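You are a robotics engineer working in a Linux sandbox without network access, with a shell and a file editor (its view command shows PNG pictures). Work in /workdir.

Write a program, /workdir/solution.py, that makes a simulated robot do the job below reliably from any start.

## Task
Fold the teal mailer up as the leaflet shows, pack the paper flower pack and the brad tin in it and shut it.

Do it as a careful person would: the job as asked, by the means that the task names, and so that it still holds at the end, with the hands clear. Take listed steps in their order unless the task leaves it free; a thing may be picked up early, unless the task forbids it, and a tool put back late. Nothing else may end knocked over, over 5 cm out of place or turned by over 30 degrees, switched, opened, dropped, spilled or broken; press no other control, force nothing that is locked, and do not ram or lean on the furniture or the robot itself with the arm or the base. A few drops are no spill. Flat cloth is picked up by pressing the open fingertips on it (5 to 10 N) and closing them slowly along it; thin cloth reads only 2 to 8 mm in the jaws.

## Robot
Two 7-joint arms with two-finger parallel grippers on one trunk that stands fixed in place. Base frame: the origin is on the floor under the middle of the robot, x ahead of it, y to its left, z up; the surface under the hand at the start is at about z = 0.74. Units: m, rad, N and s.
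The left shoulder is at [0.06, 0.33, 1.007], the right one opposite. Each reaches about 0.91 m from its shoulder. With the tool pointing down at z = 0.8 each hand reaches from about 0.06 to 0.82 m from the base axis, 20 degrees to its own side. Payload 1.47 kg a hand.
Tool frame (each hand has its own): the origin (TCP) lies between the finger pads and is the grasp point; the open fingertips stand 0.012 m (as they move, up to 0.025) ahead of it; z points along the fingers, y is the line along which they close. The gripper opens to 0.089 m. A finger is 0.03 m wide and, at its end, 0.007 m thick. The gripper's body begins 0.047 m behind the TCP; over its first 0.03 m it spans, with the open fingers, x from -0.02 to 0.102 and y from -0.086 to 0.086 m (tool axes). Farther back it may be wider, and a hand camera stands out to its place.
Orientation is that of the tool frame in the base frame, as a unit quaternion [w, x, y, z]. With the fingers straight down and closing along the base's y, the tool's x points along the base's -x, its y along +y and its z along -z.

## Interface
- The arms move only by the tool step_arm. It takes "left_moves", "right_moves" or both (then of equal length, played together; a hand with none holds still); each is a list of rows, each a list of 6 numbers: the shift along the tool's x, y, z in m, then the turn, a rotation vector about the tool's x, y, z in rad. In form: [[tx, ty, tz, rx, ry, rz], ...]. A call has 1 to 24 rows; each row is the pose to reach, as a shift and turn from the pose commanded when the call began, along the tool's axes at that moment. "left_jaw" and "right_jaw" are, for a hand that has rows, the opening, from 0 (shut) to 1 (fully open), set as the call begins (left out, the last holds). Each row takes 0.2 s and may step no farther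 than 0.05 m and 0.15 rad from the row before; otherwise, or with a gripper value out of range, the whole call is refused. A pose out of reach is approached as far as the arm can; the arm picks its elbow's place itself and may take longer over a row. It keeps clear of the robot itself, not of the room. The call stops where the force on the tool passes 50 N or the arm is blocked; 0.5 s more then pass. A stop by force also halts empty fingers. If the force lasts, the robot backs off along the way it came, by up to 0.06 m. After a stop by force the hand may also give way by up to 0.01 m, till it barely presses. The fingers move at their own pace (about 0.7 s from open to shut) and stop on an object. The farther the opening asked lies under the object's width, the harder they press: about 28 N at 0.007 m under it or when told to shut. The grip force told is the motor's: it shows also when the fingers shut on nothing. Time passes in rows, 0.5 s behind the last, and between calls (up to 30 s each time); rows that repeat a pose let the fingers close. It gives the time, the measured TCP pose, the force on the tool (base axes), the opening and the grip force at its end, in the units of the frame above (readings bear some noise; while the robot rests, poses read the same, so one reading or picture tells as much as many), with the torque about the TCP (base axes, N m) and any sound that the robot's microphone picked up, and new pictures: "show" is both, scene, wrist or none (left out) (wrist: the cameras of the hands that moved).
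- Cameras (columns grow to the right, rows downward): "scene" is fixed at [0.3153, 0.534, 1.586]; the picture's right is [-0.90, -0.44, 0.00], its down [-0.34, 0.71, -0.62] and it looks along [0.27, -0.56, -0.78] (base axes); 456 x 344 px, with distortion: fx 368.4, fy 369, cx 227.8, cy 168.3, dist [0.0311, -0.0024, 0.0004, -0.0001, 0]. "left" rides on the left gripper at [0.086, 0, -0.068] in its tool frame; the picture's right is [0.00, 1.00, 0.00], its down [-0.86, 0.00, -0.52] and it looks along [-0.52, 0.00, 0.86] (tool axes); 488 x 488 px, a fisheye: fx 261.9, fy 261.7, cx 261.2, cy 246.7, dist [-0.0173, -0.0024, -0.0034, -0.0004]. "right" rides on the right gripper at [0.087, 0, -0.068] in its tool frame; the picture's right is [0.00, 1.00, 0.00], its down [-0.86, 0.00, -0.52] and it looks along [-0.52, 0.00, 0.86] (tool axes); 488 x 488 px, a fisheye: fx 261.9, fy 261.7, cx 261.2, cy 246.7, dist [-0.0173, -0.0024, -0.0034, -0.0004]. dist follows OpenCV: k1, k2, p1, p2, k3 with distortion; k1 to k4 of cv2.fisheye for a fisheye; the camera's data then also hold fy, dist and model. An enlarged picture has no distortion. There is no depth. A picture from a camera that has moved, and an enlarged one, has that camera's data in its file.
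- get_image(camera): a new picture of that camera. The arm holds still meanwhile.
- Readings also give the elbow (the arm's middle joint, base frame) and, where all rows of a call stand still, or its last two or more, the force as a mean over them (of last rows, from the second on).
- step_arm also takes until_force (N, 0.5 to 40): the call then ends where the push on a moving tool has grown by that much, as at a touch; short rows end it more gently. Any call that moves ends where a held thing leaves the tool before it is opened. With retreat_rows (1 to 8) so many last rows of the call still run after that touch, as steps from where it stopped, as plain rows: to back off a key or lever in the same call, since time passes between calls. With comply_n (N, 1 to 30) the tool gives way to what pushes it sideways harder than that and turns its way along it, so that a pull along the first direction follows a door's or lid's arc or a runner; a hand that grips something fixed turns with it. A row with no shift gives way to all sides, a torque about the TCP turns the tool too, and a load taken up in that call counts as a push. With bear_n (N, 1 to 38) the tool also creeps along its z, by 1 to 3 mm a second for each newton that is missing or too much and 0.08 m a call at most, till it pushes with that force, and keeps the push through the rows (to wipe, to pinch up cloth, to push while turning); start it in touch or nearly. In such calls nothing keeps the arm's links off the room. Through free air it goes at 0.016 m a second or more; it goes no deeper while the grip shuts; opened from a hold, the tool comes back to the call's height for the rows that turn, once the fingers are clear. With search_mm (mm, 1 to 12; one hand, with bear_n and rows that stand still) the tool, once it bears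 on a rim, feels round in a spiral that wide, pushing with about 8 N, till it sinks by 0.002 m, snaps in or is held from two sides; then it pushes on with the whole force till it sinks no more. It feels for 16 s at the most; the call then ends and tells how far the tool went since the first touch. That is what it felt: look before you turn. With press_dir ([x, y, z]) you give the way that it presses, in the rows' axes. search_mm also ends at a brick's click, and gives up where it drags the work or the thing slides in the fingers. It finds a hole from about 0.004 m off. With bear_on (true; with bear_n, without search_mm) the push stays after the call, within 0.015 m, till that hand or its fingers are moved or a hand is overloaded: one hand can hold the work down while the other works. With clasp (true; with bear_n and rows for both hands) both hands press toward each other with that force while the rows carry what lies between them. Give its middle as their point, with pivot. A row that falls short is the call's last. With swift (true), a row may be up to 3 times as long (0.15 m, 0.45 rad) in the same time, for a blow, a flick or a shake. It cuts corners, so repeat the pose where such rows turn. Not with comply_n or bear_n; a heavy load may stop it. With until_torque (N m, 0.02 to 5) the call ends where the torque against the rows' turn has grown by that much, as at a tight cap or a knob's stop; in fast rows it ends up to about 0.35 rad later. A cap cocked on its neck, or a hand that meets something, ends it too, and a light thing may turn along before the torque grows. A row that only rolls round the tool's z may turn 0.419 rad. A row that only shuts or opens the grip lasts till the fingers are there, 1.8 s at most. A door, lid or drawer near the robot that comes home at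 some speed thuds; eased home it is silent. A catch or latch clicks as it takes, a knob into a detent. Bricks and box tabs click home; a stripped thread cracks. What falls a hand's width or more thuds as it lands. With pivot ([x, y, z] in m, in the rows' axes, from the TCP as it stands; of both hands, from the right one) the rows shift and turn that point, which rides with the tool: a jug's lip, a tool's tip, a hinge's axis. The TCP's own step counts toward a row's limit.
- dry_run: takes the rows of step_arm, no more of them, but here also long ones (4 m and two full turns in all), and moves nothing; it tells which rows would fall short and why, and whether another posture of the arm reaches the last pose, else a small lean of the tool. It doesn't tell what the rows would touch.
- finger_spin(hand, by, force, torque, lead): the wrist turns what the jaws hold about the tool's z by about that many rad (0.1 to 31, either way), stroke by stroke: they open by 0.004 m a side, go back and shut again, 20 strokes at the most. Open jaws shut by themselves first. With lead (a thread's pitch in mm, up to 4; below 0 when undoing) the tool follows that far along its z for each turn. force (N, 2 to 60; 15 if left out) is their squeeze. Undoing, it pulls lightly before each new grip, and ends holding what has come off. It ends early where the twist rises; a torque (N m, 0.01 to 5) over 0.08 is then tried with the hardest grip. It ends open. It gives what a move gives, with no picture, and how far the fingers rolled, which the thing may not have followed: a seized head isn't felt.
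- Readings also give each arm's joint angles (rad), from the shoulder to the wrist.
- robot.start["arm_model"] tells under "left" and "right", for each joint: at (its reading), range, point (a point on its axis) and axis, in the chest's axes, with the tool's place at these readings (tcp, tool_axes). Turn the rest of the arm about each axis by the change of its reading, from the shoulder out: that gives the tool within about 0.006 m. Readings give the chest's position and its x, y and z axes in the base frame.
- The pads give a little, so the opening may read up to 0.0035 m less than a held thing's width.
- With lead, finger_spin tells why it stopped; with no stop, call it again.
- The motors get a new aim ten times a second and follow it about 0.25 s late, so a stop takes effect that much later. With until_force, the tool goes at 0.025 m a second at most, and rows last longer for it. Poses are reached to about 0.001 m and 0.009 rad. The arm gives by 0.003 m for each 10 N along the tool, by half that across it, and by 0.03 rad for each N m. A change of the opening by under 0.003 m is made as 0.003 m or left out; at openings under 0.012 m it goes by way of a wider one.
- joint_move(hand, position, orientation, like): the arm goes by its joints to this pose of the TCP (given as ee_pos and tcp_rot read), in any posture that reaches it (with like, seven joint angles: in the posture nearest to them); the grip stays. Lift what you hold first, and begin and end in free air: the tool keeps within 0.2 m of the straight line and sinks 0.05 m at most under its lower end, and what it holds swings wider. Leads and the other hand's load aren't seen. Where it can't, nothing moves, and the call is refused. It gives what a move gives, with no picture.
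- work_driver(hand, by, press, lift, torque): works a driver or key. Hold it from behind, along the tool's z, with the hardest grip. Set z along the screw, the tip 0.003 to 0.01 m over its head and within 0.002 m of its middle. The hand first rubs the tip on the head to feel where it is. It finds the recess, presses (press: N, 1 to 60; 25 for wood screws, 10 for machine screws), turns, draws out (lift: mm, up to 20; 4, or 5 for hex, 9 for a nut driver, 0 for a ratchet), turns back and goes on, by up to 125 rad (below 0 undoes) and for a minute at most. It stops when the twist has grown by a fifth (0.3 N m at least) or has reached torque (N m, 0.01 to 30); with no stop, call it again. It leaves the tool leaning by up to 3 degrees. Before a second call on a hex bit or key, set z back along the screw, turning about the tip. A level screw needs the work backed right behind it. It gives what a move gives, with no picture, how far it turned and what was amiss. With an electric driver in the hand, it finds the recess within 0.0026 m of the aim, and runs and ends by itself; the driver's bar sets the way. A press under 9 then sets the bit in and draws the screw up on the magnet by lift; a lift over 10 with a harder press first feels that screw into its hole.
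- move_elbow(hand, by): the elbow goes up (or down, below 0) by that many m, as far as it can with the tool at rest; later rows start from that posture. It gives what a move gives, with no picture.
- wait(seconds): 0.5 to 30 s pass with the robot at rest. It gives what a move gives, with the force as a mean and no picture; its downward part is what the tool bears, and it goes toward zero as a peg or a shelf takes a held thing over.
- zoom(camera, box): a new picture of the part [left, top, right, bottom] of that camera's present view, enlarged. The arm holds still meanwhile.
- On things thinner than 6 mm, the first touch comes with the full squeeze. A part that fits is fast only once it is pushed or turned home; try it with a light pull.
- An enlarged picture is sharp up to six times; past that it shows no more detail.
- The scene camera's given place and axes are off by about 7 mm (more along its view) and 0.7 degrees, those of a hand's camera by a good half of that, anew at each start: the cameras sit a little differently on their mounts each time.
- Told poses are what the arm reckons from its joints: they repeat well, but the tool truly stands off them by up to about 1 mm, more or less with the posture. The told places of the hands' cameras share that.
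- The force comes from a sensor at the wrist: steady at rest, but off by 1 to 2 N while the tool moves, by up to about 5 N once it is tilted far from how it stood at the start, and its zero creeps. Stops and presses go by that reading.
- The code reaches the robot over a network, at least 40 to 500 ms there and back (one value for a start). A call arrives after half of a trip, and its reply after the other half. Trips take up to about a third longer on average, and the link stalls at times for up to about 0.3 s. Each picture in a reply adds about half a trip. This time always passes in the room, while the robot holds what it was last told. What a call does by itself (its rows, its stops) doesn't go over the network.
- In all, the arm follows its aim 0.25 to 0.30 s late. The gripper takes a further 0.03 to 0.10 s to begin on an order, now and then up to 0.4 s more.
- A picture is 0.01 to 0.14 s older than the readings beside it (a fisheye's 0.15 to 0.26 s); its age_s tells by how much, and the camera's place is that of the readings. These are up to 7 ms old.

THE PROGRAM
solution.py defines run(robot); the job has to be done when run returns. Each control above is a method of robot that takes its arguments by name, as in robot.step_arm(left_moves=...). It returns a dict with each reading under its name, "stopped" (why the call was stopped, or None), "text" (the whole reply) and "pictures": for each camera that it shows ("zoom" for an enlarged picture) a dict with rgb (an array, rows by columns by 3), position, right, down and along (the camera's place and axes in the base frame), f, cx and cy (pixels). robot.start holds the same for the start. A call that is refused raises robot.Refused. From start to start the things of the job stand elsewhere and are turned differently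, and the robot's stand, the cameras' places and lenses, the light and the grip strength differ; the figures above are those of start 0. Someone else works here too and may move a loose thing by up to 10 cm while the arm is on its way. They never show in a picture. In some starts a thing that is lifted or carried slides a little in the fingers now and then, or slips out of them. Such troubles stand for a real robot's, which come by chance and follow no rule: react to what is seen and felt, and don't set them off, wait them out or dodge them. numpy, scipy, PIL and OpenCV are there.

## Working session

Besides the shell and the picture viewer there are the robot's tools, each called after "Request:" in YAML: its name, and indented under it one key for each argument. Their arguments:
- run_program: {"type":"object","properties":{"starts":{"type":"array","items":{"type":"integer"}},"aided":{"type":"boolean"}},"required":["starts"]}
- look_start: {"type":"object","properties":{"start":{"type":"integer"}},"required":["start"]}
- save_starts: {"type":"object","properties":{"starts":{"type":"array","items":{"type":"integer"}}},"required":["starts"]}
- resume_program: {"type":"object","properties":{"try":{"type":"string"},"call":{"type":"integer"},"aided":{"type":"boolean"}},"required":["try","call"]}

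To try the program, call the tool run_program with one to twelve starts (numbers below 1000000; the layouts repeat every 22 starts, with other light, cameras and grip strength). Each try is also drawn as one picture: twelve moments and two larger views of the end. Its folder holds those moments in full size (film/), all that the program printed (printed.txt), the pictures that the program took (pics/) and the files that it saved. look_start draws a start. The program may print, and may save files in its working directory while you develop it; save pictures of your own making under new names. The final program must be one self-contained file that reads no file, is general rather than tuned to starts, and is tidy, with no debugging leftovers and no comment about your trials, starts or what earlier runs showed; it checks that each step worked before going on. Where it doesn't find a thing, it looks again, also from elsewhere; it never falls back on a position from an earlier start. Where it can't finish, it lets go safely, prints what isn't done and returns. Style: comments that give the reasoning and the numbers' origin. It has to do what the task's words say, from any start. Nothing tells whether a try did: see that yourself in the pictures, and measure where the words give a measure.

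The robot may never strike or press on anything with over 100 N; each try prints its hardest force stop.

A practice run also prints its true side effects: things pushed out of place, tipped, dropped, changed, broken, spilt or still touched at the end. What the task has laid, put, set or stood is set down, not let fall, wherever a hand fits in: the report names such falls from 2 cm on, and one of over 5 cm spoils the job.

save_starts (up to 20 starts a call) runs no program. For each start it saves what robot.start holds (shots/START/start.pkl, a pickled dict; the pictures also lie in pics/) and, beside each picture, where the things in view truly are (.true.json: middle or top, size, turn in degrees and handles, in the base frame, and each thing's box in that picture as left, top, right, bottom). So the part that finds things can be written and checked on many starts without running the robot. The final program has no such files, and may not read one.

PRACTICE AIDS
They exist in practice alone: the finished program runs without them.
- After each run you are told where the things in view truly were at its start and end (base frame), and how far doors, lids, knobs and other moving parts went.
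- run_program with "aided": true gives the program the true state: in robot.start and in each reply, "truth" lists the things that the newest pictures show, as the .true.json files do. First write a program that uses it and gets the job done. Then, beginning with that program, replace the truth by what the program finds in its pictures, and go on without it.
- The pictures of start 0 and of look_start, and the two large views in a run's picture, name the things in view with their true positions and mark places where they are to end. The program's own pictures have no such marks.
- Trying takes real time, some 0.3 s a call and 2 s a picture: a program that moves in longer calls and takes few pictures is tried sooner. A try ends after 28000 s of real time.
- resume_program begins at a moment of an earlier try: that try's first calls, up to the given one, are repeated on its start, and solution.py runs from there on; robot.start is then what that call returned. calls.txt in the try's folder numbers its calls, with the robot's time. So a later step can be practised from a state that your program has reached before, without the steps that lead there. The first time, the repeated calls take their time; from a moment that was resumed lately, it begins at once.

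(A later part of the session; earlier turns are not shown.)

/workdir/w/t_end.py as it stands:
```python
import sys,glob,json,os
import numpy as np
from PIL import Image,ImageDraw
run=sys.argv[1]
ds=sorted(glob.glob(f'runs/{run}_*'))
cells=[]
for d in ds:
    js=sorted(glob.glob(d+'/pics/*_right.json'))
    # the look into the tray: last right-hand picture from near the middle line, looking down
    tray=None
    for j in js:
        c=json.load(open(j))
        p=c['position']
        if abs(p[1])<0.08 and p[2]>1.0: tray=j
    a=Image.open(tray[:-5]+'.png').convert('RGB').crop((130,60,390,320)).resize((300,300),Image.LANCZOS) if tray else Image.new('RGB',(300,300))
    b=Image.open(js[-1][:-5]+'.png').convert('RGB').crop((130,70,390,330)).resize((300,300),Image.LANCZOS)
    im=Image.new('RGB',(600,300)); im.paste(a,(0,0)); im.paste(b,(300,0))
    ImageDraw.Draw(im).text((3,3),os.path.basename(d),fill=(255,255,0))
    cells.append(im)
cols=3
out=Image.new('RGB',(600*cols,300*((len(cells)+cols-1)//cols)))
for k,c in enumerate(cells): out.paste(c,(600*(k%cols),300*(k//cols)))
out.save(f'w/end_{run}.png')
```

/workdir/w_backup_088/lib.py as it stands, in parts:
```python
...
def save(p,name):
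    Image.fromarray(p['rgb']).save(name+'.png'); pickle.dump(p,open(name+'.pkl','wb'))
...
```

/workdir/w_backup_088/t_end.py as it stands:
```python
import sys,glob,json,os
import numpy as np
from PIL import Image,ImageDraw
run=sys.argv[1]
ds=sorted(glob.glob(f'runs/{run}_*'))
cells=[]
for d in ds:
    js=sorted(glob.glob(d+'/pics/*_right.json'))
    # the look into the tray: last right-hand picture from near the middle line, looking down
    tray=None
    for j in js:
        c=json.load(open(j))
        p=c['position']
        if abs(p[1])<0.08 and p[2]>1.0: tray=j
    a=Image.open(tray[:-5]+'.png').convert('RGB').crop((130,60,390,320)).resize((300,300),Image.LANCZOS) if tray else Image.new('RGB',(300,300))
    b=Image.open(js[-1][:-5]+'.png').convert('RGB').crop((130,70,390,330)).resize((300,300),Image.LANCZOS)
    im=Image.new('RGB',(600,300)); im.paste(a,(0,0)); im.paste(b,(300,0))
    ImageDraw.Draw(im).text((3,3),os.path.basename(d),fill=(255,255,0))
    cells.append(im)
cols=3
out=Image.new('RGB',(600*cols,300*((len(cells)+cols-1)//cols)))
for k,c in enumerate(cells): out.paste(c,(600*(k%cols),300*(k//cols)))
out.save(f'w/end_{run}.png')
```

```bash
cd /workdir && cmp solution.py w/plain_114.py && echo same && python3 w/t_end.py 114 && ls -la w/end_114.png && wc -l solution.py && ls runs | tail -15
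```

```text
same
-rw-r--r-- 1 agent agent 2307568 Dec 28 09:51 w/end_114.png
1725 solution.py
110_start8011
111_start8011
112_start8011
113_start8011
114_start8012
114_start8013
114_start8014
114_start8015
114_start8016
114_start8017
114_start8018
114_start8019
114_start8020
114_start8021
114_start8022
```

View /workdir/w/end_114.png

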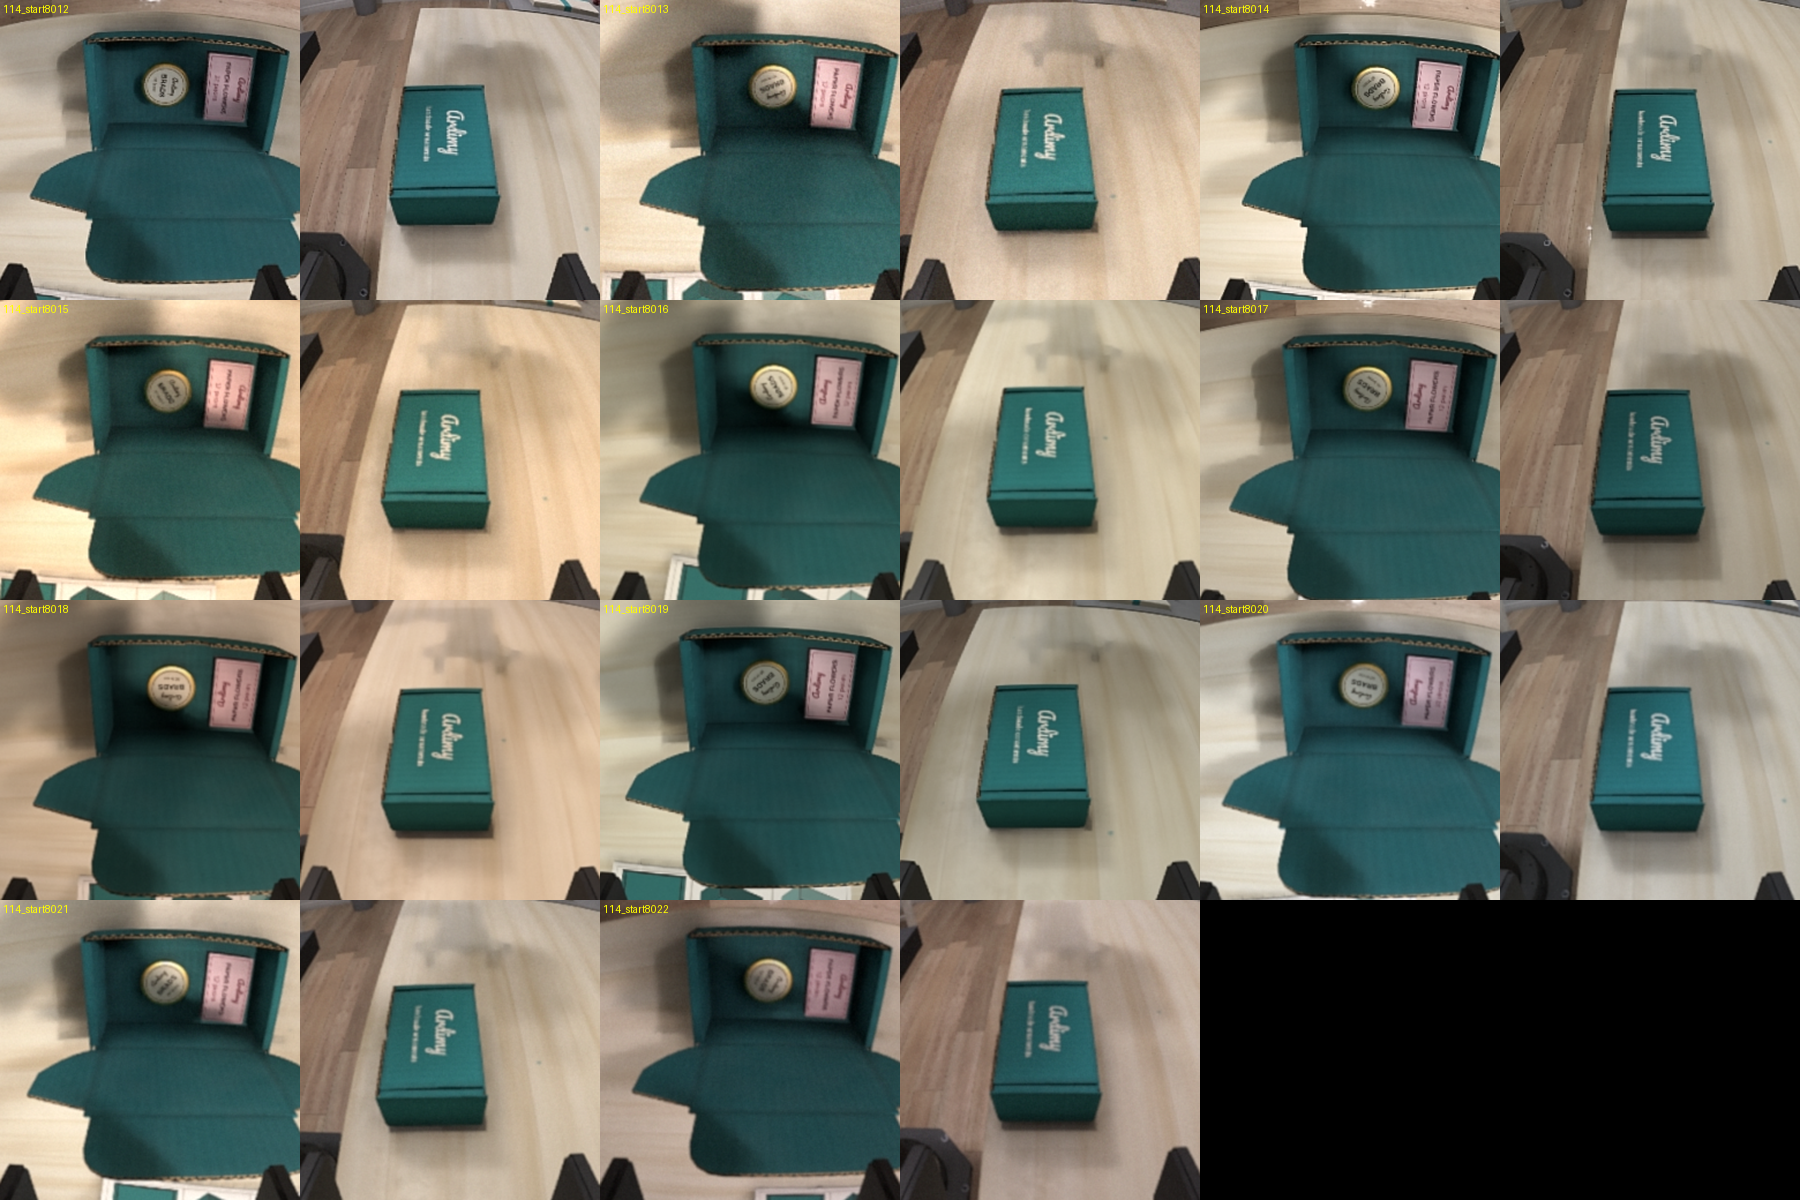

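```bash
cd /workdir && cat w/t_end.py; for s in 8013 8017 8019; do echo == $s; ls runs/114_start$s; cat runs/114_start$s/printed.txt; done
```

```text
import sys,glob,json,os
import numpy as np
from PIL import Image,ImageDraw
run=sys.argv[1]
ds=sorted(glob.glob(f'runs/{run}_*'))
cells=[]
for d in ds:
    js=sorted(glob.glob(d+'/pics/*_right.json'))
    # the look into the tray: last right-hand picture from near the middle line, looking down
    tray=None
    for j in js:
        c=json.load(open(j))
        p=c['position']
        if abs(p[1])<0.08 and p[2]>1.0: tray=j
    a=Image.open(tray[:-5]+'.png').convert('RGB').crop((130,60,390,320)).resize((300,300),Image.LANCZOS) if tray else Image.new('RGB',(300,300))
    b=Image.open(js[-1][:-5]+'.png').convert('RGB').crop((130,70,390,330)).resize((300,300),Image.LANCZOS)
    im=Image.new('RGB',(600,300)); im.paste(a,(0,0)); im.paste(b,(300,0))
    ImageDraw.Draw(im).text((3,3),os.path.basename(d),fill=(255,255,0))
    cells.append(im)
cols=3
out=Image.new('RGB',(600*cols,300*((len(cells)+cols-1)//cols)))
for k,c in enumerate(cells): out.paste(c,(600*(k%cols),300*(k//cols)))
out.save(f'w/end_{run}.png')
== 8013
calls.txt
film
film.png
pics
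printed.txt
solution.py
paper flower pack packed: the paper flower pack has slid in the fingers
paper flower pack packed: the paper flower pack has slid in the fingers
== 8017
calls.txt
film
film.png
pics
printed.txt
solution.py
brad tin packed: the right jaws hold 40.7 mm instead of 49
== 8019
calls.txt
film
film.png
pics
printed.txt
solution.py
paper flower pack packed: stopped in row 1 (left hand): the force on the tool changed by as much as was asked; the commanded pose now lies on the row's line, as far along as the tool got
```

```bash
cd /workdir && for s in 8017 8019; do echo == $s; ls runs/114_start$s/pics | grep png | awk -F_ '$1>400' | tr '\n' ' '; echo; wc -l runs/114_start$s/calls.txt; done; sed -n 1,5p runs/114_start8017/calls.txt | cut -c1-250
```

```text
== 8017
433_left.png 434_right.png 441_left.png 443_left.png 464_left.png 465_right.png 470_left.png 477_right.png 479_right.png 493_left.png 494_right.png 499_right.png 520_right.png 522_right.png 549_left.png 550_right.png 556_right.png 558_right.png 576_left.png 577_right.png 582_right.png 608_left.png 609_right.png 651_left.png 652_right.png 665_left.png 666_right.png 
606 runs/114_start8017/calls.txt
== 8019
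435_left.png 436_right.png 442_left.png 444_left.png 457_left.png 458_right.png 464_left.png 470_left.png 472_left.png 493_left.png 494_right.png 499_left.png 507_right.png 509_right.png 527_left.png 528_right.png 534_right.png 560_left.png 561_right.png 603_left.png 604_right.png 617_left.png 618_right.png 
560 runs/114_start8019/calls.txt
1 1.0 s move_elbow
2 2.1 s move_elbow
3 5.7 s step_arm
4 10.1 s joint_move
5 13.7 s joint_move
```

```bash
cd /workdir && grep -n "^def \|^class " solution.py | sed -n 1,200p
```

```text
24:class Miss(Exception):
28:class Failure(Exception):
39:def sin(degrees):
43:def cos(degrees):
47:def vec(*values):
51:def unit(vectors):
55:def wrap(degrees, period=360):
59:def rigid(axes, origin):
65:def shift(x=0.0, y=0.0, z=0.0):
69:def turn(axis, degrees, about=(0, 0, 0)):
75:def apply(pose, points):
79:def difference(start, end):
85:def moved(pose, offset, rotvec):
90:def sweep(first, last, most):
125:def above(pose):
129:class Arms:
331:class Panel:
360:def build_panels():
402:def flat_shape(x, y, z, yaw):
406:def frame_of(shape):
410:def panel_poses(shape):
418:def distance_to_blank(shape, points):
434:class View:
480:def find_blank(views, z):
501:def find_table_edge(views, shape):
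514:def cover(view, shape):
525:def rough_fit(views, shape, joints):
552:def outline_points(shape):
557:def depth_of_card(poses, eye, points):
569:def match_edges(view, shape, reach):
624:def fine_fit(views, shape, joints, mounts=None):
663:def best_fit(views, guesses, joints):
671:class Thing:
745:def pink(red, green, blue):
749:def gold(red, green, blue):
764:def tip_offset(gap):
769:def facing(back, camera):
776:def tilted(hand, outward, camera, toward_robot=0):
782:def tool(point, axes, offset=(0, 0, 0)):
787:def backed(pose, distance):
791:def survey_pose(hand, x, y):
796:def viewpoint(hand, x=510, y=200, z=930):
801:def corner_pose(hand, end, clearance, z):
810:def on_front_wall(fold, pitch, height):
816:def wall_grip(hand, fold, slant, v, camera, pitch=0):
832:def scoop(hand, fold, gap):
841:def ear_pose(hand, u, v, z=30, toward_robot=0):
846:def ear_push(hand, end, fold):
857:def wedge_pose(hand, v, lean, radius=56.5, rock=0):
867:def side_grip(hand, z=14):
875:def roll_pose(hand, v, z, tilt, gap, pad):
882:def strip_push(hand, outer, inner, reach, tilt, lift=0):
894:def thing_grip(x, y, heading, z, gap, lean=10):
902:def lean_for(hand, place):
912:class Lid:
987:def ears(hand):
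991:def strip(hand):
995:class Job:
1720:def run(robot):
```

```bash
cd /workdir && sed -n 1,330p solution.py
```

```text
"""Fold the teal mailer, pack the paper flower pack and the brad tin in it and shut it.

The job follows the leaflet: front and back wall up, ears in, side walls up and over till
their tabs click, things in, wings and flap in, lid down.  Folded card springs back to about
0.55 of the angle that it was bent by, so every crease is either bent well past its place or
held there by one hand till the other has locked it.

Every step starts from a look with both wrist cameras, to which a hinged model of the mailer
is fitted, and ends with another look that tells whether the step has to be done again.

Lengths are in mm, angles in degrees, forces in N; a pose is a 4 x 4 matrix.
"""
import re

import cv2
import numpy as np
from scipy.spatial.transform import Rotation

HANDS = ("left", "right")
SIDE = {"left": 1, "right": -1}
OTHER = {"left": "right", "right": "left"}


class Miss(Exception):
    """A move or a check went wrong; the step may be begun again."""


class Failure(Exception):
    """A step can't be done."""


# ---------------------------------------------------------------------------------------------
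# Geometry
# ---------------------------------------------------------------------------------------------

X, Y, Z = np.eye(3)


def sin(degrees):
    return np.sin(np.radians(degrees))


def cos(degrees):
    return np.cos(np.radians(degrees))


def vec(*values):
    return np.array(values, float)


def unit(vectors):
    return vectors / np.linalg.norm(vectors, axis=-1, keepdims=True)


def wrap(degrees, period=360):
    return (degrees + period / 2) % period - period / 2


def rigid(axes, origin):
    pose = np.eye(4)
    pose[:3, :3], pose[:3, 3] = axes, origin
    return pose


def shift(x=0.0, y=0.0, z=0.0):
    return rigid(np.eye(3), (x, y, z))


def turn(axis, degrees, about=(0, 0, 0)):
    """The turn about a unit axis through a point."""
    axes = cv2.Rodrigues(np.radians(degrees) * np.asarray(axis, float))[0]
    return rigid(axes, about - axes @ about)


def apply(pose, points):
    return np.asarray(points) @ pose[:3, :3].T + pose[:3, 3]


def difference(start, end):
    """Shift and rotation vector (rad) from one pose to another, along the first one's axes."""
    step = np.linalg.inv(start) @ end
    return step[:3, 3], Rotation.from_matrix(step[:3, :3]).as_rotvec()


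def moved(pose, offset, rotvec):
    """The inverse of difference."""
    return pose @ rigid(cv2.Rodrigues(np.asarray(rotvec, float))[0], offset)


def sweep(first, last, most):
    """Evenly spaced values from first to last, no more than `most` apart."""
    return np.linspace(first, last, int(np.ceil(abs(last - first) / most)) + 1)


# ---------------------------------------------------------------------------------------------
# Arms
# ---------------------------------------------------------------------------------------------

SHOULDER = {hand: vec(60, SIDE[hand] * 330) for hand in HANDS}
WIDE_OPEN = 88.8        # the gap that fully open jaws read
ROW_SHIFT = 45          # a row may take 50 mm ...
ROW_TURN = 0.13         # ... and 0.15 rad
ROWS_PER_CALL = 24

# A joint move swings the tool about, so it is made only here, well beside and above the mailer.
PARKING = {hand: vec(430, SIDE[hand] * 280, 1030) for hand in HANDS}
CROSSING = 910          # the height at which a hand clears all but the upright lid
HOP = 0.5               # rad; a joint move this short needs no detour

# Joint angles at the parking place from which the rows of each kind of work stay inside the
# joint ranges, found with the arm model.  The arms are mirror images, so one set serves both.
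POSTURES = {
    "side": [-0.26, -0.19, -0.12, 2.27, 0.85, 1.55, -2.18],
    "down": [0.29, -0.36, -0.13, 2.22, -0.05, 1.28, -1.72],
    "far": [0.17, -0.36, -0.03, 2.22, -0.01, 1.28, 0.2],
    "fork": [0.66, -0.98, -0.48, 2.83, -1.04, 0.64, -0.67],
    "swing": [1.02, -1.03, -1.24, 2.5, 0.25, 0.96, -2.01],
    "vise": [-0.06, -0.15, -0.12, 2.07, -2.66, -0.96, -2.05],
    "roll": [-0.21, 0.02, -0.12, 2.01, -2.43, -1.19, -0.55],
    "wing": [-0.88, -0.41, 0.63, 2.2, 0.64, 1.49, -2.0],
    "flap": [-0.3, -0.1, -0.14, 2.26, 0.94, 1.67, 0.89],
}


def above(pose):
    return shift(z=max(0, CROSSING - pose[2, 3])) @ pose


class Arms:
    """Moves the tools along paths of poses in the base frame."""

    def __init__(self, robot):
        self.robot = robot
        self.reading = robot.start
        self.aim = {hand: self.tcp(hand) for hand in HANDS}
        self.holding = set()        # the hands that have a checked grip on something
        self.heard = ""

    def tcp(self, hand):
        w, x, y, z = self.reading[hand + "_tcp_rot"]
        return rigid(Rotation.from_quat([x, y, z, w]).as_matrix(),
                     1000 * np.array(self.reading[hand + "_ee_pos"]))

    def gap(self, hand):
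        return 1000 * self.reading[hand + "_finger_gap"]

    def resync(self, hand, always=False):
        """Rows count from the pose last commanded, which the robot changes after stops and
        presses.  Where the tool bears no load, the measured pose is that pose, give or take
        the 1 mm and 0.009 rad to which poses are reached."""
        offset, rotvec = difference(self.aim[hand], self.tcp(hand))
        if always or np.linalg.norm(offset) > 2 or np.linalg.norm(rotvec) > 0.018:
            self.aim[hand] = self.tcp(hand)

    def move(self, paths, step=ROW_SHIFT, jaws=None, dwell=0, **options):
        """Run the hands through their paths in lockstep, at most `step` per row, and rest for
        `dwell` rows.  `jaws` are gaps.  Raises Miss where a call stops or falls short."""
        rows = self._rows(paths, step, dwell)
        for hand, gap in (jaws or {}).items():
            options[hand + "_jaw"] = float(min(1.0, gap / WIDE_OPEN))
            self.holding.discard(hand)
        first = 0
        while first < len(next(iter(rows.values()))):
            for hand, poses in rows.items():
                part = poses[first:first + ROWS_PER_CALL]
                steps = [difference(self.aim[hand], pose) for pose in part]
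                options[hand + "_moves"] = [np.r_[s / 1000, r].tolist() for s, r in steps]
                self.aim[hand] = part[-1]
            try:
                self._call(self.robot.step_arm, list(rows), **options)
                first += ROWS_PER_CALL
            except Miss as miss:
                # The robot also stops when card that only lay between the pads snaps away.
                snap = re.search(r"row (\d+) \((\w+) hand\): the held thing left", str(miss))
                if not snap or snap[2] in self.holding:
                    raise
                first += max(1, int(snap[1]) - 1)

    def _rows(self, paths, step, dwell):
        rows = {hand: [self.aim[hand]] for hand in paths}
        for index in range(max(len(path) for path in paths.values())):
            legs = {hand: difference(rows[hand][-1], path[min(index, len(path) - 1)])
                    for hand, path in paths.items()}
            count = max(max(np.linalg.norm(s) / step, np.linalg.norm(r) / ROW_TURN, 1)
                        for s, r in legs.values())
            count = int(np.ceil(count - 1e-6))
            for hand, (s, r) in legs.items():
                start = rows[hand][-1]
                rows[hand] += [moved(start, s * k / count, r * k / count)
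                               for k in range(1, count + 1)]
        return {hand: poses[1:] + poses[-1:] * dwell for hand, poses in rows.items()}

    def _call(self, control, hands, **arguments):
        try:
            self.reading = control(**arguments)
            lines = self.reading["text"].splitlines()
            self.heard += " ".join(line for line in lines if line.startswith("heard"))
            trouble = self.reading["stopped"] or " ".join(
                line for line in lines if "out of reach" in line)
        except self.robot.Refused as refusal:
            trouble = f"refused: {refusal}"
        if trouble:
            for hand in hands:
                self.resync(hand, always=True)
            raise Miss(trouble)

    def touch(self, hand, pose):
        """Creep toward a pose till the tool meets something."""
        try:
            self.move({hand: [pose]}, step=2, until_force=3)
        except Miss:
            if self.reading["stopped"]:
                return
            raise
        raise Miss(f"the {hand} hand touched nothing")

    def bear_down(self, hand, force):
        """Press on what the tool touches, till the hand is next moved.  bear_n overshoots if much
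        of the force is missing, so the arm's give, 0.3 for each N, is taken up first."""
        for _ in range(3):
            missing = force - self.reading[hand + "_wrist_force"][2]
            self.move({hand: [shift(z=-0.3 * missing) @ self.aim[hand]]}, step=2, dwell=1)
        self.move({hand: [self.aim[hand]]}, dwell=4, bear_n=force, bear_on=True,
                  press_dir=(-self.aim[hand][2, :3]).tolist())
        self.resync(hand)

    def set_jaws(self, jaws, dwell=3):
        self.move({hand: [self.aim[hand]] for hand in jaws}, jaws=jaws, dwell=dwell)

    def raise_elbows(self):
        """A low elbow swings wide as its hand draws back, and the room is narrow.  At its highest
        it stands over the line from shoulder to wrist."""
        for hand in HANDS:
            self.reading = self.robot.move_elbow(hand=hand, by=0.15)
            self.resync(hand)

    def park(self, hands):
        """Lift free hands clear of the work and take them aside."""
        for hand in hands:
            self.resync(hand)
        if not self._reaches({hand: [above(self.aim[hand]),
                                     rigid(self.aim[hand][:3, :3], PARKING[hand])]
                              for hand in hands}):
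            for hand in hands:
                self._rise(hand)

    def _reaches(self, paths):
        """Whether the hands get through their paths without running into a joint's limit."""
        try:
            self.move(paths)
        except Miss:
            if self.reading["stopped"]:
                raise
            return False
        return True

    def _rise(self, hand):
        """Once a hand is up, joint moves take it on from any posture.  If the arm is stretched
        before that, it is drawn in; if the wrist's last joint, which rolls the tool, is at its
        limit, it is eased back."""
        model = self.robot.start["arm_model"][hand]
        sense = np.sign(np.dot(model["axis"][6], model["tool_axes"][2]))
        eased = self.aim[hand]
        for _ in range(4):
            if self._reaches({hand: [eased, above(eased)]}):
                return
            if "stretched" in self.reading["text"]:
                inward = unit(SHOULDER[hand] - self.aim[hand][:2, 3])
                eased = shift(*(40 * inward)) @ self.aim[hand]
            else:
                roll = -0.3 * sense * np.sign(self.reading[hand + "_joint angles"][6])
                eased = moved(self.aim[hand], 0 * Z, roll * Z)
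        raise Failure(f"the {hand} arm can't rise from the work")

    def travel(self, goals, posture, jaws):
        """Bring free hands to their goals by way of the parking place and a posture."""
        self.park(goals)
        for hand in goals:
            self._change_posture(hand, np.array(POSTURES[posture]))
        self.move({hand: [above(goal), goal] for hand, goal in goals.items()},
                  jaws=dict.fromkeys(goals, jaws), dwell=1)
        for hand in goals:
            self.resync(hand)

    def _change_posture(self, hand, goal):
        """A long joint move may take any detour, so this one goes straight, in short hops.
        Only where the straight way would dip the tool is the way left to the robot."""
        start = np.array(self.reading[hand + "_joint angles"])
        shares = sweep(0, 1, HOP / max(HOP, np.abs(goal - start)[:6].max()))[1:]
        way = start + shares[:, None] * (goal - start)
        if min(self._tool_at(hand, angles)[2, 3] for angles in way) < CROSSING + 15:
            way = [goal]
        for angles in way:
            pose = self._tool_at(hand, angles)
            x, y, z, w = Rotation.from_matrix(pose[:3, :3]).as_quat().tolist()
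            self.aim[hand] = pose
            self._call(self.robot.joint_move, [hand], hand=hand, like=angles.tolist(),
                       position=(pose[:3, 3] / 1000).tolist(), orientation=[w, x, y, z])
        self.resync(hand)

    def _tool_at(self, hand, angles):
        model = self.robot.start["arm_model"][hand]
        pose = rigid(np.transpose(self.reading["chest axes"]),
                     1000 * np.array(self.reading["chest position"]))
        for angle, at, axis, point in zip(angles, model["at"], model["axis"], model["point"]):
            pose = pose @ turn(unit(vec(*axis)), np.degrees(angle - at), 1000 * vec(*point))
        return pose @ rigid(np.transpose(model["tool_axes"]), 1000 * vec(*model["tcp"]))


# ---------------------------------------------------------------------------------------------
# The mailer
#
# Its frame stands on the table under the middle of its floor: u (x) points toward the lid and
# v (y) to the left.  The outline is measured from enlarged pictures of the flat blank.
# A "shape" is a dict of the frame's place (x, y, z, yaw), the pitch of the floor about the back
# hinge and the angle by which each panel is folded up from its parent.
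# ---------------------------------------------------------------------------------------------

CARD = 2.8                  # thickness; the hinges lie halfway through it
FLOOR_U, FLOOR_V = 53.5, 88.3
WALL = 61                   # height of the walls, from hinge to hinge or edge
WALL_V = 85                 # half the length of the front and back wall
EAR_V = 135                 # outer edge of the flat ears
STRIP_U = 55                # half the width of the strips that make the side walls
TOP = 6.7                   # between outer and inner side wall
LID, LID_V = 104, 77
LID_U = FLOOR_U + WALL      # hinge of the flat lid
FLAP_U = LID_U + LID
```

```bash
cd /workdir && sed -n 1330,1725p solution.py
```

```text
    def pack(self, thing):
        if thing.place is None:
            self.search(thing)
        inside = self.place_in_tray(thing) is not None
        if not inside and self.crowds(thing, self.shape):
            self.make_room(thing)
        hand = self.hand_for(thing)
        if inside:
            self.travel({hand: thing_grip(2, 0, 0, WALL + 20, 0)}, "down", 0)
        else:
            self.recentre()
            self.put_in(self.pick(thing), thing)
        if not self.in_slot(thing):
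            self.push_to_slot(hand, thing)

    def put_in(self, hand, thing):
        """The thing stays low as long as it can, where a slip does no harm, and goes round the
        wing.  If it was taken from afar, the hand would lean into the lid, and takes it anew."""
        while thing.lean < 0:
            self.put_aside(hand, thing, ())
            hand = self.pick(thing)
        side = SIDE[hand]
        beside = self.in_tray(0, side * BESIDE, side * 20)
        self.carry_thing(hand, thing, beside, 9)
        self.carry_thing(hand, thing, self.in_tray(2, side * NEAR, side * 10), 9)
        if self.hangs_low(hand, thing):
            self.lay_on_table(hand, thing, beside, 15)
            raise Miss(f"the {thing.name} has slid in the fingers")
        self.carry_thing(hand, thing, self.in_tray(2, min(thing.slot, DROP)), OVER_WALL)
        try:
            self.set_down(hand, thing, TABLE_Z + CARD)
        except Miss:
            # It has met a wall, from where it would fall.
            self.lay_on_table(hand, thing, beside, OVER_WALL)
            raise
        self.lift_off(hand, WALL + 15)

    def hangs_low(self, hand, thing):
        """Feel for the table: a thing that meets it 5 early has slid by a third of the grip's
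        depth, and may have been dragged askew."""
        try:
            self.arms.move({hand: [self.grip(thing, thing.place, TABLE_Z + 5)]}, step=2,
                           until_force=3)
        except Miss:
            self.check_gap(hand, thing.width, 3.5)
            return True
        return False

    def push_to_slot(self, hand, thing):
        """Shut fingers push the first thing on to the left, to make room for the second."""
        u, v = self.place_in_tray(thing)

        def behind(centre, z):
            """At the height of the thing's top, each of the shut fingers is 13 thick."""
            return thing_grip(u, centre - thing.width / 2 - 13, 0, z, 0)

        self.move({hand: [behind(v - 7, WALL + 20)]}, jaws={hand: 0}, dwell=2)
        self.move({hand: [behind(v - 7, CARD), behind(thing.slot, CARD)]}, until_force=6)
        self.move({hand: [behind(thing.slot - 4, z) for z in (CARD, WALL + 20)]}, step=20)

    def in_slot(self, thing):
        """In the mailer and, if it is to be pushed aside there, far enough."""
        place = self.place_in_tray(thing)
        return place is not None and (thing.slot <= DROP or place[1] > thing.slot - 6)

    def packed(self, thing):
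        """Look into the mailer from just over the top of its upright flap."""
        hand = "left" if thing.slot > 0 else "right"
        over = frame_of(self.shape) @ thing_grip(15, 2 * thing.slot, 0, 235, 0)
        thing.place = thing.find(self.views_from({hand: over}, "down"), TABLE_Z + CARD, self.edge)
        self.arms.park([hand])
        return self.in_slot(thing)

    # -- Front and back wall ----------------------------------------------------------------

    def bring_to_edge(self):
        """Friction alone doesn't move the blank truly, so two shut tips, down on the table, cage
        it by opposite corners and carry it."""
        way = self.way_to(self.station("edge"))
        for thing in self.things:
            self.set_aside(thing, way + [{**self.shape, **self.station("fold")}])
        self.look()
        # The blank lags by the cage's play.
        goal = self.station("edge")
        goal["x"] += np.clip(goal["x"] - self.shape["x"], -3, 3)
        way = self.way_to(goal)

        def corners(end, clearance, heights):
            return {hand: corner_pose(hand, end * SIDE[hand], clearance, heights[hand])
                    for hand in HANDS}

        def level(z):
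            return dict.fromkeys(HANDS, z)

        def strain(end):
            tips = {hand: (frame_of(self.shape) @ pose)[:2, 3]
                    for hand, pose in corners(end, 6, level(0)).items()}
            return max(np.linalg.norm(tip - SHOULDER[hand])
                       + 1000 * (tip[0] < self.edge + 5) for hand, tip in tips.items())

        def go(clearance, heights, **options):
            self.move({hand: [pose] for hand, pose in corners(end, clearance, heights).items()},
                      **options)

        def tip_height(hand):
            return apply(self.arms.tcp(hand), TIP * Z)[2] - TABLE_Z

        end = min((1, -1), key=strain)
        self.travel(corners(end, 6, level(40)), "far", 0)
        go(6, level(7), until_force=5)
        # The arms stand off their told places by up to 1, so each feels for the table itself.
        table = {}
        for hand, pose in corners(end, 6, level(-6)).items():
            self.arms.touch(hand, frame_of(self.shape) @ pose)
            table[hand] = tip_height(hand)
            if table[hand] > 0.6 * CARD:
                raise Miss(f"the {hand} hand has come down on the card")
            self.lift_off(hand, 7)
        # Card slips under a tip that hovers or squeezes it.  So the tips are sent 1 deeper, where
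        # they bear 3 N, and the cage has play till it has come to rest.
        heights = {hand: table[hand] - 1 for hand in HANDS}
        go(6, heights, step=4)
        for shape in way:
            self.shape = shape
            go(2, heights, step=5)
            if any(tip_height(hand) > table[hand] + CARD / 3 for hand in HANDS):
                print("a fingertip has ridden up on the blank")
                break
        else:
            go(1, heights, step=1)
        go(3, level(30), step=10)
        self.look()

    def raise_front_wall(self):
        """The right hand pins the floor.  The left one scoops up the overhanging wall, pinches it
        and bends it as far as its flat ears allow."""
        for _ in range(TRIES):
            if not self.is_at(self.station("edge")):
                self.bring_to_edge()
        if not self.is_at(self.station("edge")):
            raise Miss("the blank isn't at the table's edge")
        # The arms share a trunk, so the left one makes its fast moves before the right one presses.
        below = shift(z=-8) @ scoop("left", 0, 50)
        self.travel({"left": shift(-25, 0, 70) @ below}, "fork", 50)
        pin_axes = tilted("right", 15, X)
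        self.pin("right", vec(15, -45, CARD), pin_axes, "far", 22)
        self.move({"left": [shift(x=-25) @ below, below]}, until_force=6)
        self.move({"left": [scoop("left", fold, 50) for fold in sweep(0, 45, 5)]}, step=6)
        for gap in (36, 22, 10):
            self.move({"left": [scoop("left", 45, gap)]}, jaws={"left": gap}, dwell=1)
        self.move({"left": [scoop("left", 45, CARD)]}, jaws={"left": 0}, dwell=3)
        self.check_gap("left", CARD)
        self.move({"left": [wall_grip("left", fold, **FORK) for fold in sweep(45, 90, 7)]})
        # The arms give a little under the scoop's thrust; a new grip takes that strain out.
        for gap in (13, 0):
            self.arms.set_jaws({"left": gap})
        self.check_gap("left", CARD)
        self.unpin("right", [tool(vec(15, -200, 120), pin_axes)])
        self.move({"left": [wall_grip("left", fold, **FORK)
                            for fold in np.r_[sweep(90, 125, 7), sweep(125, 90, 7)]]})
        self.release_front_wall("left", FORK, "swing")

    def grip_front_wall(self, hand, grip, posture):
        fold, pitch = self.shape["front wall"], self.shape["pitch"]
        # Drawn back in line with the leaning wall, the arm would have both its shoulder and its
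        # wrist straight, where it may flip.  So it comes from above and turns in about the edge.
        swung = turn(Y, (90 - fold - pitch) * (grip is VISE), on_front_wall(fold, pitch, WALL))
        self.pinch(hand, wall_grip(hand, fold, pitch=pitch, **grip), posture, 36, 80, swung=swung)
        self.move({hand: [wall_grip(hand, fold + k * (90 - fold), pitch=(1 - k) * pitch, **grip)
                          for k in np.linspace(0, 1, 8)]}, step=15)
        self.shape.update({"front wall": 90, "pitch": 0})

    def carry(self, hand, grip, place):
        self.shape.update(place)
        self.move({hand: [wall_grip(hand, 90, **grip)]}, step=10)

    def release_front_wall(self, hand, grip, station):
        """Ease the wall back to where it rests, so that it doesn't snap from the fingers."""
        self.carry(hand, grip, self.station(station))
        self.move({hand: [wall_grip(hand, fold, **grip) for fold in sweep(90, 70, 7)]})
        self.unpinch(hand)
        self.shape["front wall"] = 68

    def recentre(self):
        """Bring the mailer back, if it has been moved after its walls were locked."""
        if not self.is_at(self.station("fold"), (15, 25, 8)):
            hand = "left" if self.shape["y"] > 0 else "right"
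            self.grip_front_wall(hand, VISE, "vise")
            self.bring_back(hand)

    def bring_back(self, hand):
        self.carry(hand, VISE, self.station("fold"))
        self.unpinch(hand)
        self.look()

    def raise_back_wall(self):
        """With the flap pinned, the floor is swung over onto the lid by its front wall, which
        unfolds meanwhile to spare the wrist.  Bent by 143, the back wall then rests at about 65.
        The swing needs the elbow far out, and the room has space for that on the left."""
        self.grip_front_wall("left", SWING, "swing")
        self.carry("left", SWING, self.station("swing"))
        pin_axes = tilted("right", 15, -Y)
        self.pin("right", vec(248, -35, CARD), pin_axes, "far", 12)

        def swing(first, last):
            self.move({"left": [wall_grip("left", 90 - 58 * pitch / 140, pitch=pitch, **SWING)
                                for pitch in sweep(first, last, 5)]}, step=15)

        swing(0, 143)
        swing(143, 80)
        self.unpin("right", [tool(vec(*point), pin_axes)
                             for point in ((248, -200, 60), (100, -260, 150))])
        swing(80, 0)
        self.shape.update({"back wall": 65, "lid": 2})
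        self.release_front_wall("left", SWING, "fold")

    # -- Ears and sides -----------------------------------------------------------------------

    def fold_ears(self, hand):
        """Each ear is swept almost onto its wall, from where it springs back to about 95."""
        holder = OTHER[hand]
        self.grip_front_wall(holder, VISE, "vise")
        self.carry(holder, VISE, self.station("fold"))
        self.travel({hand: ear_pose(hand, 95, 180, 60)}, "side", 0)
        for end, u, most in ((1, 95, 170), (-1, -75, 165)):
            self.move({hand: [ear_pose(hand, u, 170), ear_pose(hand, u, 122)]}, step=12)
            self.move({hand: [ear_push(hand, end, fold) for fold in sweep(-10, most, 9)]}, step=8)
            self.move({hand: [ear_push(hand, end, fold) for fold in sweep(most, 70, 12)]
                       + [ear_pose(hand, end * 25, 170, 45)]}, step=15)
        self.shape.update({"back wall": 62, **dict.fromkeys(ears(hand), 95)})
        self.release_front_wall(holder, VISE, "fold")

    def square_walls(self, hand):
        """This hand rights the back wall and wedges both walls; the other one then leaves the
        front wall and pinches the far ears together, which holds the walls up."""
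        holder = OTHER[hand]
        self.grip_front_wall(holder, VISE, "vise")
        self.carry(holder, VISE, self.station("fold"))
        # The back wall sinks a little as the mailer is handled, and the front wall may have slid
        # in the jaws.
        self.arms.travel({hand: viewpoint(hand)}, "side", WIDE_OPEN)
        seen = self.glance(WALLS + ears(hand))
        self.shape.update({name: seen[name] for name in ("x", "y", "back wall") + ears(hand)})
        lean = 90 - self.shape["back wall"] + 2         # the wall lags the tip by 2
        v = WALL_V + 35 * np.mean([cos(self.shape[ear]) for ear in ears(hand)])

        def wedge(*arguments, **options):
            return shift(x=self.wedge_trim) @ wedge_pose(hand, v, *arguments, **options)

        self.travel({hand: shift(x=-20) @ wedge(lean, 100)}, "down", 0)
        self.move({hand: [wedge(lean, 67)]}, until_force=6)
        # Sent this deep, the tip seats itself between the ears though the mailer be 3 off.
        wedged = shift(z=-4.5) @ wedge(1, rock=4.5)
        self.move({hand: [wedge(angle) for angle in sweep(lean, 1, 5)] + [wedged]}, step=3)
        self.unpinch(holder, 80)
        self.pinch(holder, side_grip(holder), "down", 40, 80)
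        self.move({hand: [shift(x, SIDE[hand] * y, z) @ wedged
                          for x, y, z in ((0, -3, 12), (0, -3, 36), (-20, 80, 76))]}, step=20)
        self.shape.update(dict.fromkeys(WALLS, SQUARE))
        self.arms.travel({hand: viewpoint(hand)}, "side", WIDE_OPEN)
        error = self.glance(WALLS)["back wall"] - SQUARE
        if abs(error) > 3.3:
            # Each mm that the tip works farther back raises the wall by about 1 more, till it
            # misses the front ear and both walls fall.
            self.wedge_trim -= 3 if error < -12 else np.clip(error, -3, 3)
            raise Miss(f"the back wall stands {error:.0f} degrees off")

    def fold_side(self, hand):
        holder = OTHER[hand]
        self.arms.heard = ""
        first = self.shape[strip(holder)[0]] < 78
        if first:
            self.square_walls(hand)
        else:
            self.recentre()
            self.pinch(holder, side_grip(holder), "down", 30, 80, TOP + CARD)

        def tipped(lift):
            """The holder tips the mailer about its own side, to make room under the strip."""
            return turn(X, SIDE[hand] * lift, (0, SIDE[holder] * FLOOR_V, 0)) @ side_grip(holder)

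        def under(k):
            """From 14 below the tipped strip (k = 0) to holding it at 50, the floor level (1)."""
            return shift(z=14 * (k - 1)) @ strip_push(hand, 15 + 35 * k, 0, 45, 62, 15 * (1 - k))

        shares = np.linspace(0, 1, 11)
        self.travel({hand: shift(0, SIDE[hand] * 50, 84) @ under(0)}, "roll", ROLL_GAP)
        self.move({holder: [tipped(lift) for lift in (5, 10, 15)]})
        self.move({hand: [shift(y=SIDE[hand] * 45) @ under(0), under(0)]}, step=12)
        self.move({holder: [tipped(15 * (1 - k)) for k in shares],
                   hand: [under(k) for k in shares]})
        self.shape.update(zip(strip(hand), (44, 7, 6)))     # each of its hinges yields a little
        if first and abs(self.glance(WALLS + strip(hand)[:1])["back wall"] - SQUARE) > 4.5:
            raise Miss("the ears have slid in the jaws")

        # The outer wall comes up, then the inner wall goes over till the jaws straddle both.
        self.move({hand: [strip_push(hand, 50 + 40 * k, 0, 45, 62 - 17 * k) for k in shares]
                   + [strip_push(hand, 90, 45 * k, 45 - 9 * k, 45 - 7 * k) for k in shares]
                   + [strip_push(hand, 90, 45 + 45 * k, 36 - 9 * k, 38 - 8 * k) for k in shares]})
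        self.move({hand: [roll_pose(hand, 90.2, z, tilt, ROLL_GAP, -1)
                          for z, tilt in ((44, 24), (34, 14), (24, 4), (8, 0))]}, step=3)
        self.shape.update(dict.fromkeys(strip(hand), 90))
        # Gripped this low, the tabs are squeezed across the floor to their slots.
        for gap in (26, 18, 10, 0):
            self.move({hand: [roll_pose(hand, 90, 8, 0, max(gap + 2, 9), -1)]},
                      jaws={hand: gap}, step=3, dwell=2)
        self.arms.set_jaws({hand: 24}, dwell=1)
        self.lift_off(hand, 70)
        # The wall's top stands at 64 and gives; sent to 53, the tip presses it level with 17 N,
        # which clicks the tabs home.
        self.arms.set_jaws({hand: 0}, dwell=2)
        for depth in (53.5, 52):
            self.move({hand: [roll_pose(hand, 82, z, 0, 0, 0) for z in (66, depth)]}, step=3)
            self.move({hand: [roll_pose(hand, 85, 90, 0, 0, 0)]}, step=10)
            if self.arms.heard.count("click") >= 2:
                break
        self.unpinch(holder, 80)

    # -- Lid ----------------------------------------------------------------------------------

    def crease_flap(self):
        """The left hand holds the lid by its wing.  Bent by 100, the flap rests at about 50."""
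        self.recentre()
        lid = Lid(self.shape)
        self.pinch("left", lid.wing_grip("left", self.shape["left wing"], lid.lean), "wing")
        self.pinch("right", lid.flap_grip("right", self.shape["flap"]), "flap")
        folds = np.r_[sweep(self.shape["flap"], 100, 7), sweep(100, 52, 7)]
        self.move({"right": [lid.flap_grip("right", fold) for fold in folds]})
        self.unpinch("right")
        self.unpinch("left")
        self.shape["flap"] = 50

    def lower_lid(self, lid):
        """Both hands fold the wings in and lower the lid by them as far as the fingers fit."""
        for hand in HANDS:
            self.pinch(hand, lid.wing_grip(hand, self.shape[hand + " wing"], lid.lean), "wing")
        self.move({hand: [lid.wing_grip(hand, (1 - k) * self.shape[hand + " wing"] + k * 92,
                                        (1 - k) * lid.lean) for k in np.linspace(0, 1, 16)]
                   + [lid.wing_grip(hand, 92, lean) for lean in sweep(0, 54, 5)]
                   + [lid.wing_grip(hand, 88, 54)] for hand in HANDS})
        self.shape.update({"lid": 53, "left wing": 88, "right wing": 88})

    def leave_wing(self, hand, lid):
        beside = shift(y=3 * SIDE[hand]) @ lid.wing_grip(hand, 88, 54)
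        away = shift(y=47 * SIDE[hand]) @ backed(beside, 42)
        self.move({hand: [beside]}, jaws={hand: 22}, dwell=1)
        self.move({hand: [backed(beside, 42), away, shift(z=70) @ away]}, step=12)
        self.arms.resync(hand)

    def tuck_flap(self):
        """Let go now, the lid would spring up again and the flap's 4 N would push the mailer away.
        So the right hand braces both before the left one leaves its wing for the flap."""
        wings_out = Lid(self.shape).lean < 35
        if wings_out:
            self.recentre()
        lid = Lid(self.shape)
        if wings_out:
            self.lower_lid(lid)
            self.leave_wing("right", lid)
        braced = lid.brace("right", 56)
        self.travel({"right": shift(25, 0, 40) @ braced}, "side", lid.BRACE_GAP)
        self.move({"right": [shift(5, 0, 12) @ braced, braced]}, step=6)
        # Lean of the lid, and lean, fold and reach for the tip on the flap.  The tip keeps
        # sliding toward the hinge, for then its friction holds the lid up against the brace.
        # The flap passes over the front wall at a lean of 56 and is inside it from 60 on.
        stages = ((56, 53, 50, 51), (56, 53, 66, 48), (56, 53, 82, 46), (56, 53, 98, 44),
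                  (56, 53, 113, 42), (61, 59, 112, 41), (67, 65, 109, 33), (73, 71, 104, 24))
        ready = lid.flap_push("left", *stages[0][1:], clearance=30)
        if wings_out:
            self.leave_wing("left", lid)
            self.move({"left": [ready]}, jaws={"left": 0})
        else:
            self.travel({"left": ready}, "wing", 0)
        self.move({"left": [lid.flap_push("left", *stage[1:]) for stage in stages],
                   "right": [lid.brace("right", stage[0]) for stage in stages]}, step=5)
        clear = lid.flap_push("left", *stages[-1][1:], clearance=30)
        self.move({"left": [clear, shift(0, 120, 60) @ clear]}, step=20)
        self.move({"right": [shift(12, 0, 40) @ lid.brace("right", stages[-1][0])]}, step=8)
        self.shape.update({"lid": 66, "flap": 105})

    def shut_lid(self):
        """Pressed 3 below its place, which is about 10 N, the lid lies on the walls."""
        lid = Lid(self.shape)
        self.travel({"right": shift(z=25) @ lid.press("right", lid.lean)}, "far", 0)
        self.move({"right": [lid.press("right", lean) for lean in sweep(lid.lean, 90, 6)]
                   + [shift(z=-3) @ lid.press("right", 90)]}, step=3)
        self.lift_off("right", 60)
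        self.shape.update({"lid": 180 - self.shape["back wall"], "flap": 90})


def run(robot):
    job = Job(robot)
    try:
        job.run()
    except (Failure, Miss) as trouble:
        job.give_up(trouble)
```

```bash
cd /workdir && python3 - <<'E'
from PIL import Image, ImageDraw
def sheet(d, names, out):
    ims=[]
    for n in names:
        im=Image.open(f'{d}/pics/{n}.png').convert('RGB').resize((420,420))
        ImageDraw.Draw(im).text((3,3),n,fill=(255,0,0)); ims.append(im)
    c=4
    o=Image.new('RGB',(420*c,420*((len(ims)+c-1)//c)))
    for k,i in enumerate(ims): o.paste(i,(420*(k%c),420*(k//c)))
    o.save(out)
sheet('runs/114_start8017',['477_right','479_right','494_right','499_right','520_right','522_right','550_right','556_right'],'w/inc_8017.png')
sheet('runs/114_start8019',['435_left','442_left','444_left','457_left','464_left','470_left','472_left','499_left'],'w/inc_8019.png')
E
sed -n 425,500p runs/114_start8017/calls.txt | tr '\n' ';'
```

```text
425 806.9 s step_arm;426 807.1 s get_image;427 808.5 s step_arm;428 811.1 s step_arm;429 813.1 s step_arm;430 814.5 s step_arm;431 816.2 s step_arm;432 818.3 s step_arm;433 819.9 s joint_move;434 821.5 s joint_move;435 822.8 s joint_move;436 824.2 s joint_move;437 825.5 s joint_move;438 827.3 s step_arm;439 827.6 s get_image;440 827.9 s get_image;441 830.7 s step_arm;442 832.3 s joint_move;443 833.8 s joint_move;444 837.0 s step_arm;445 837.2 s get_image;446 839.8 s step_arm;447 841.3 s step_arm;448 842.8 s joint_move;449 844.3 s joint_move;450 845.7 s joint_move;451 847.3 s joint_move;452 849.0 s joint_move;453 850.6 s joint_move;454 852.1 s joint_move;455 853.7 s joint_move;456 856.1 s step_arm;457 860.0 s step_arm;458 862.0 s step_arm;459 864.4 s step_arm;460 867.2 s step_arm;461 868.3 s step_arm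;462 870.6 s joint_move;463 872.8 s step_arm;464 874.0 s step_arm;465 874.2 s get_image;466 875.9 s step_arm;467 876.1 s get_image;468 877.5 s step_arm;469 880.1 s step_arm;470 882.1 s step_arm;471 884.2 s step_arm;472 885.2 s step_arm;473 886.7 s step_arm;474 888.7 s step_arm;475 890.0 s step_arm;476 892.4 s step_arm;477 894.9 s step_arm;478 896.3 s step_arm;479 897.9 s step_arm;480 900.0 s step_arm;481 901.5 s joint_move;482 903.0 s joint_move;483 904.8 s joint_move;484 907.0 s joint_move;485 908.5 s joint_move;486 910.8 s joint_move;487 912.3 s joint_move;488 913.9 s joint_move;489 915.3 s joint_move;490 916.7 s joint_move;491 918.0 s joint_move;492 919.8 s step_arm;493 920.0 s get_image;494 920.4 s get_image;495 923.2 s step_arm;496 924.8 s joint_move;497 926.3 s joint_move;498 928.5 s step_arm;499 929.7 s step_arm;500 929.9 s get_image;
```

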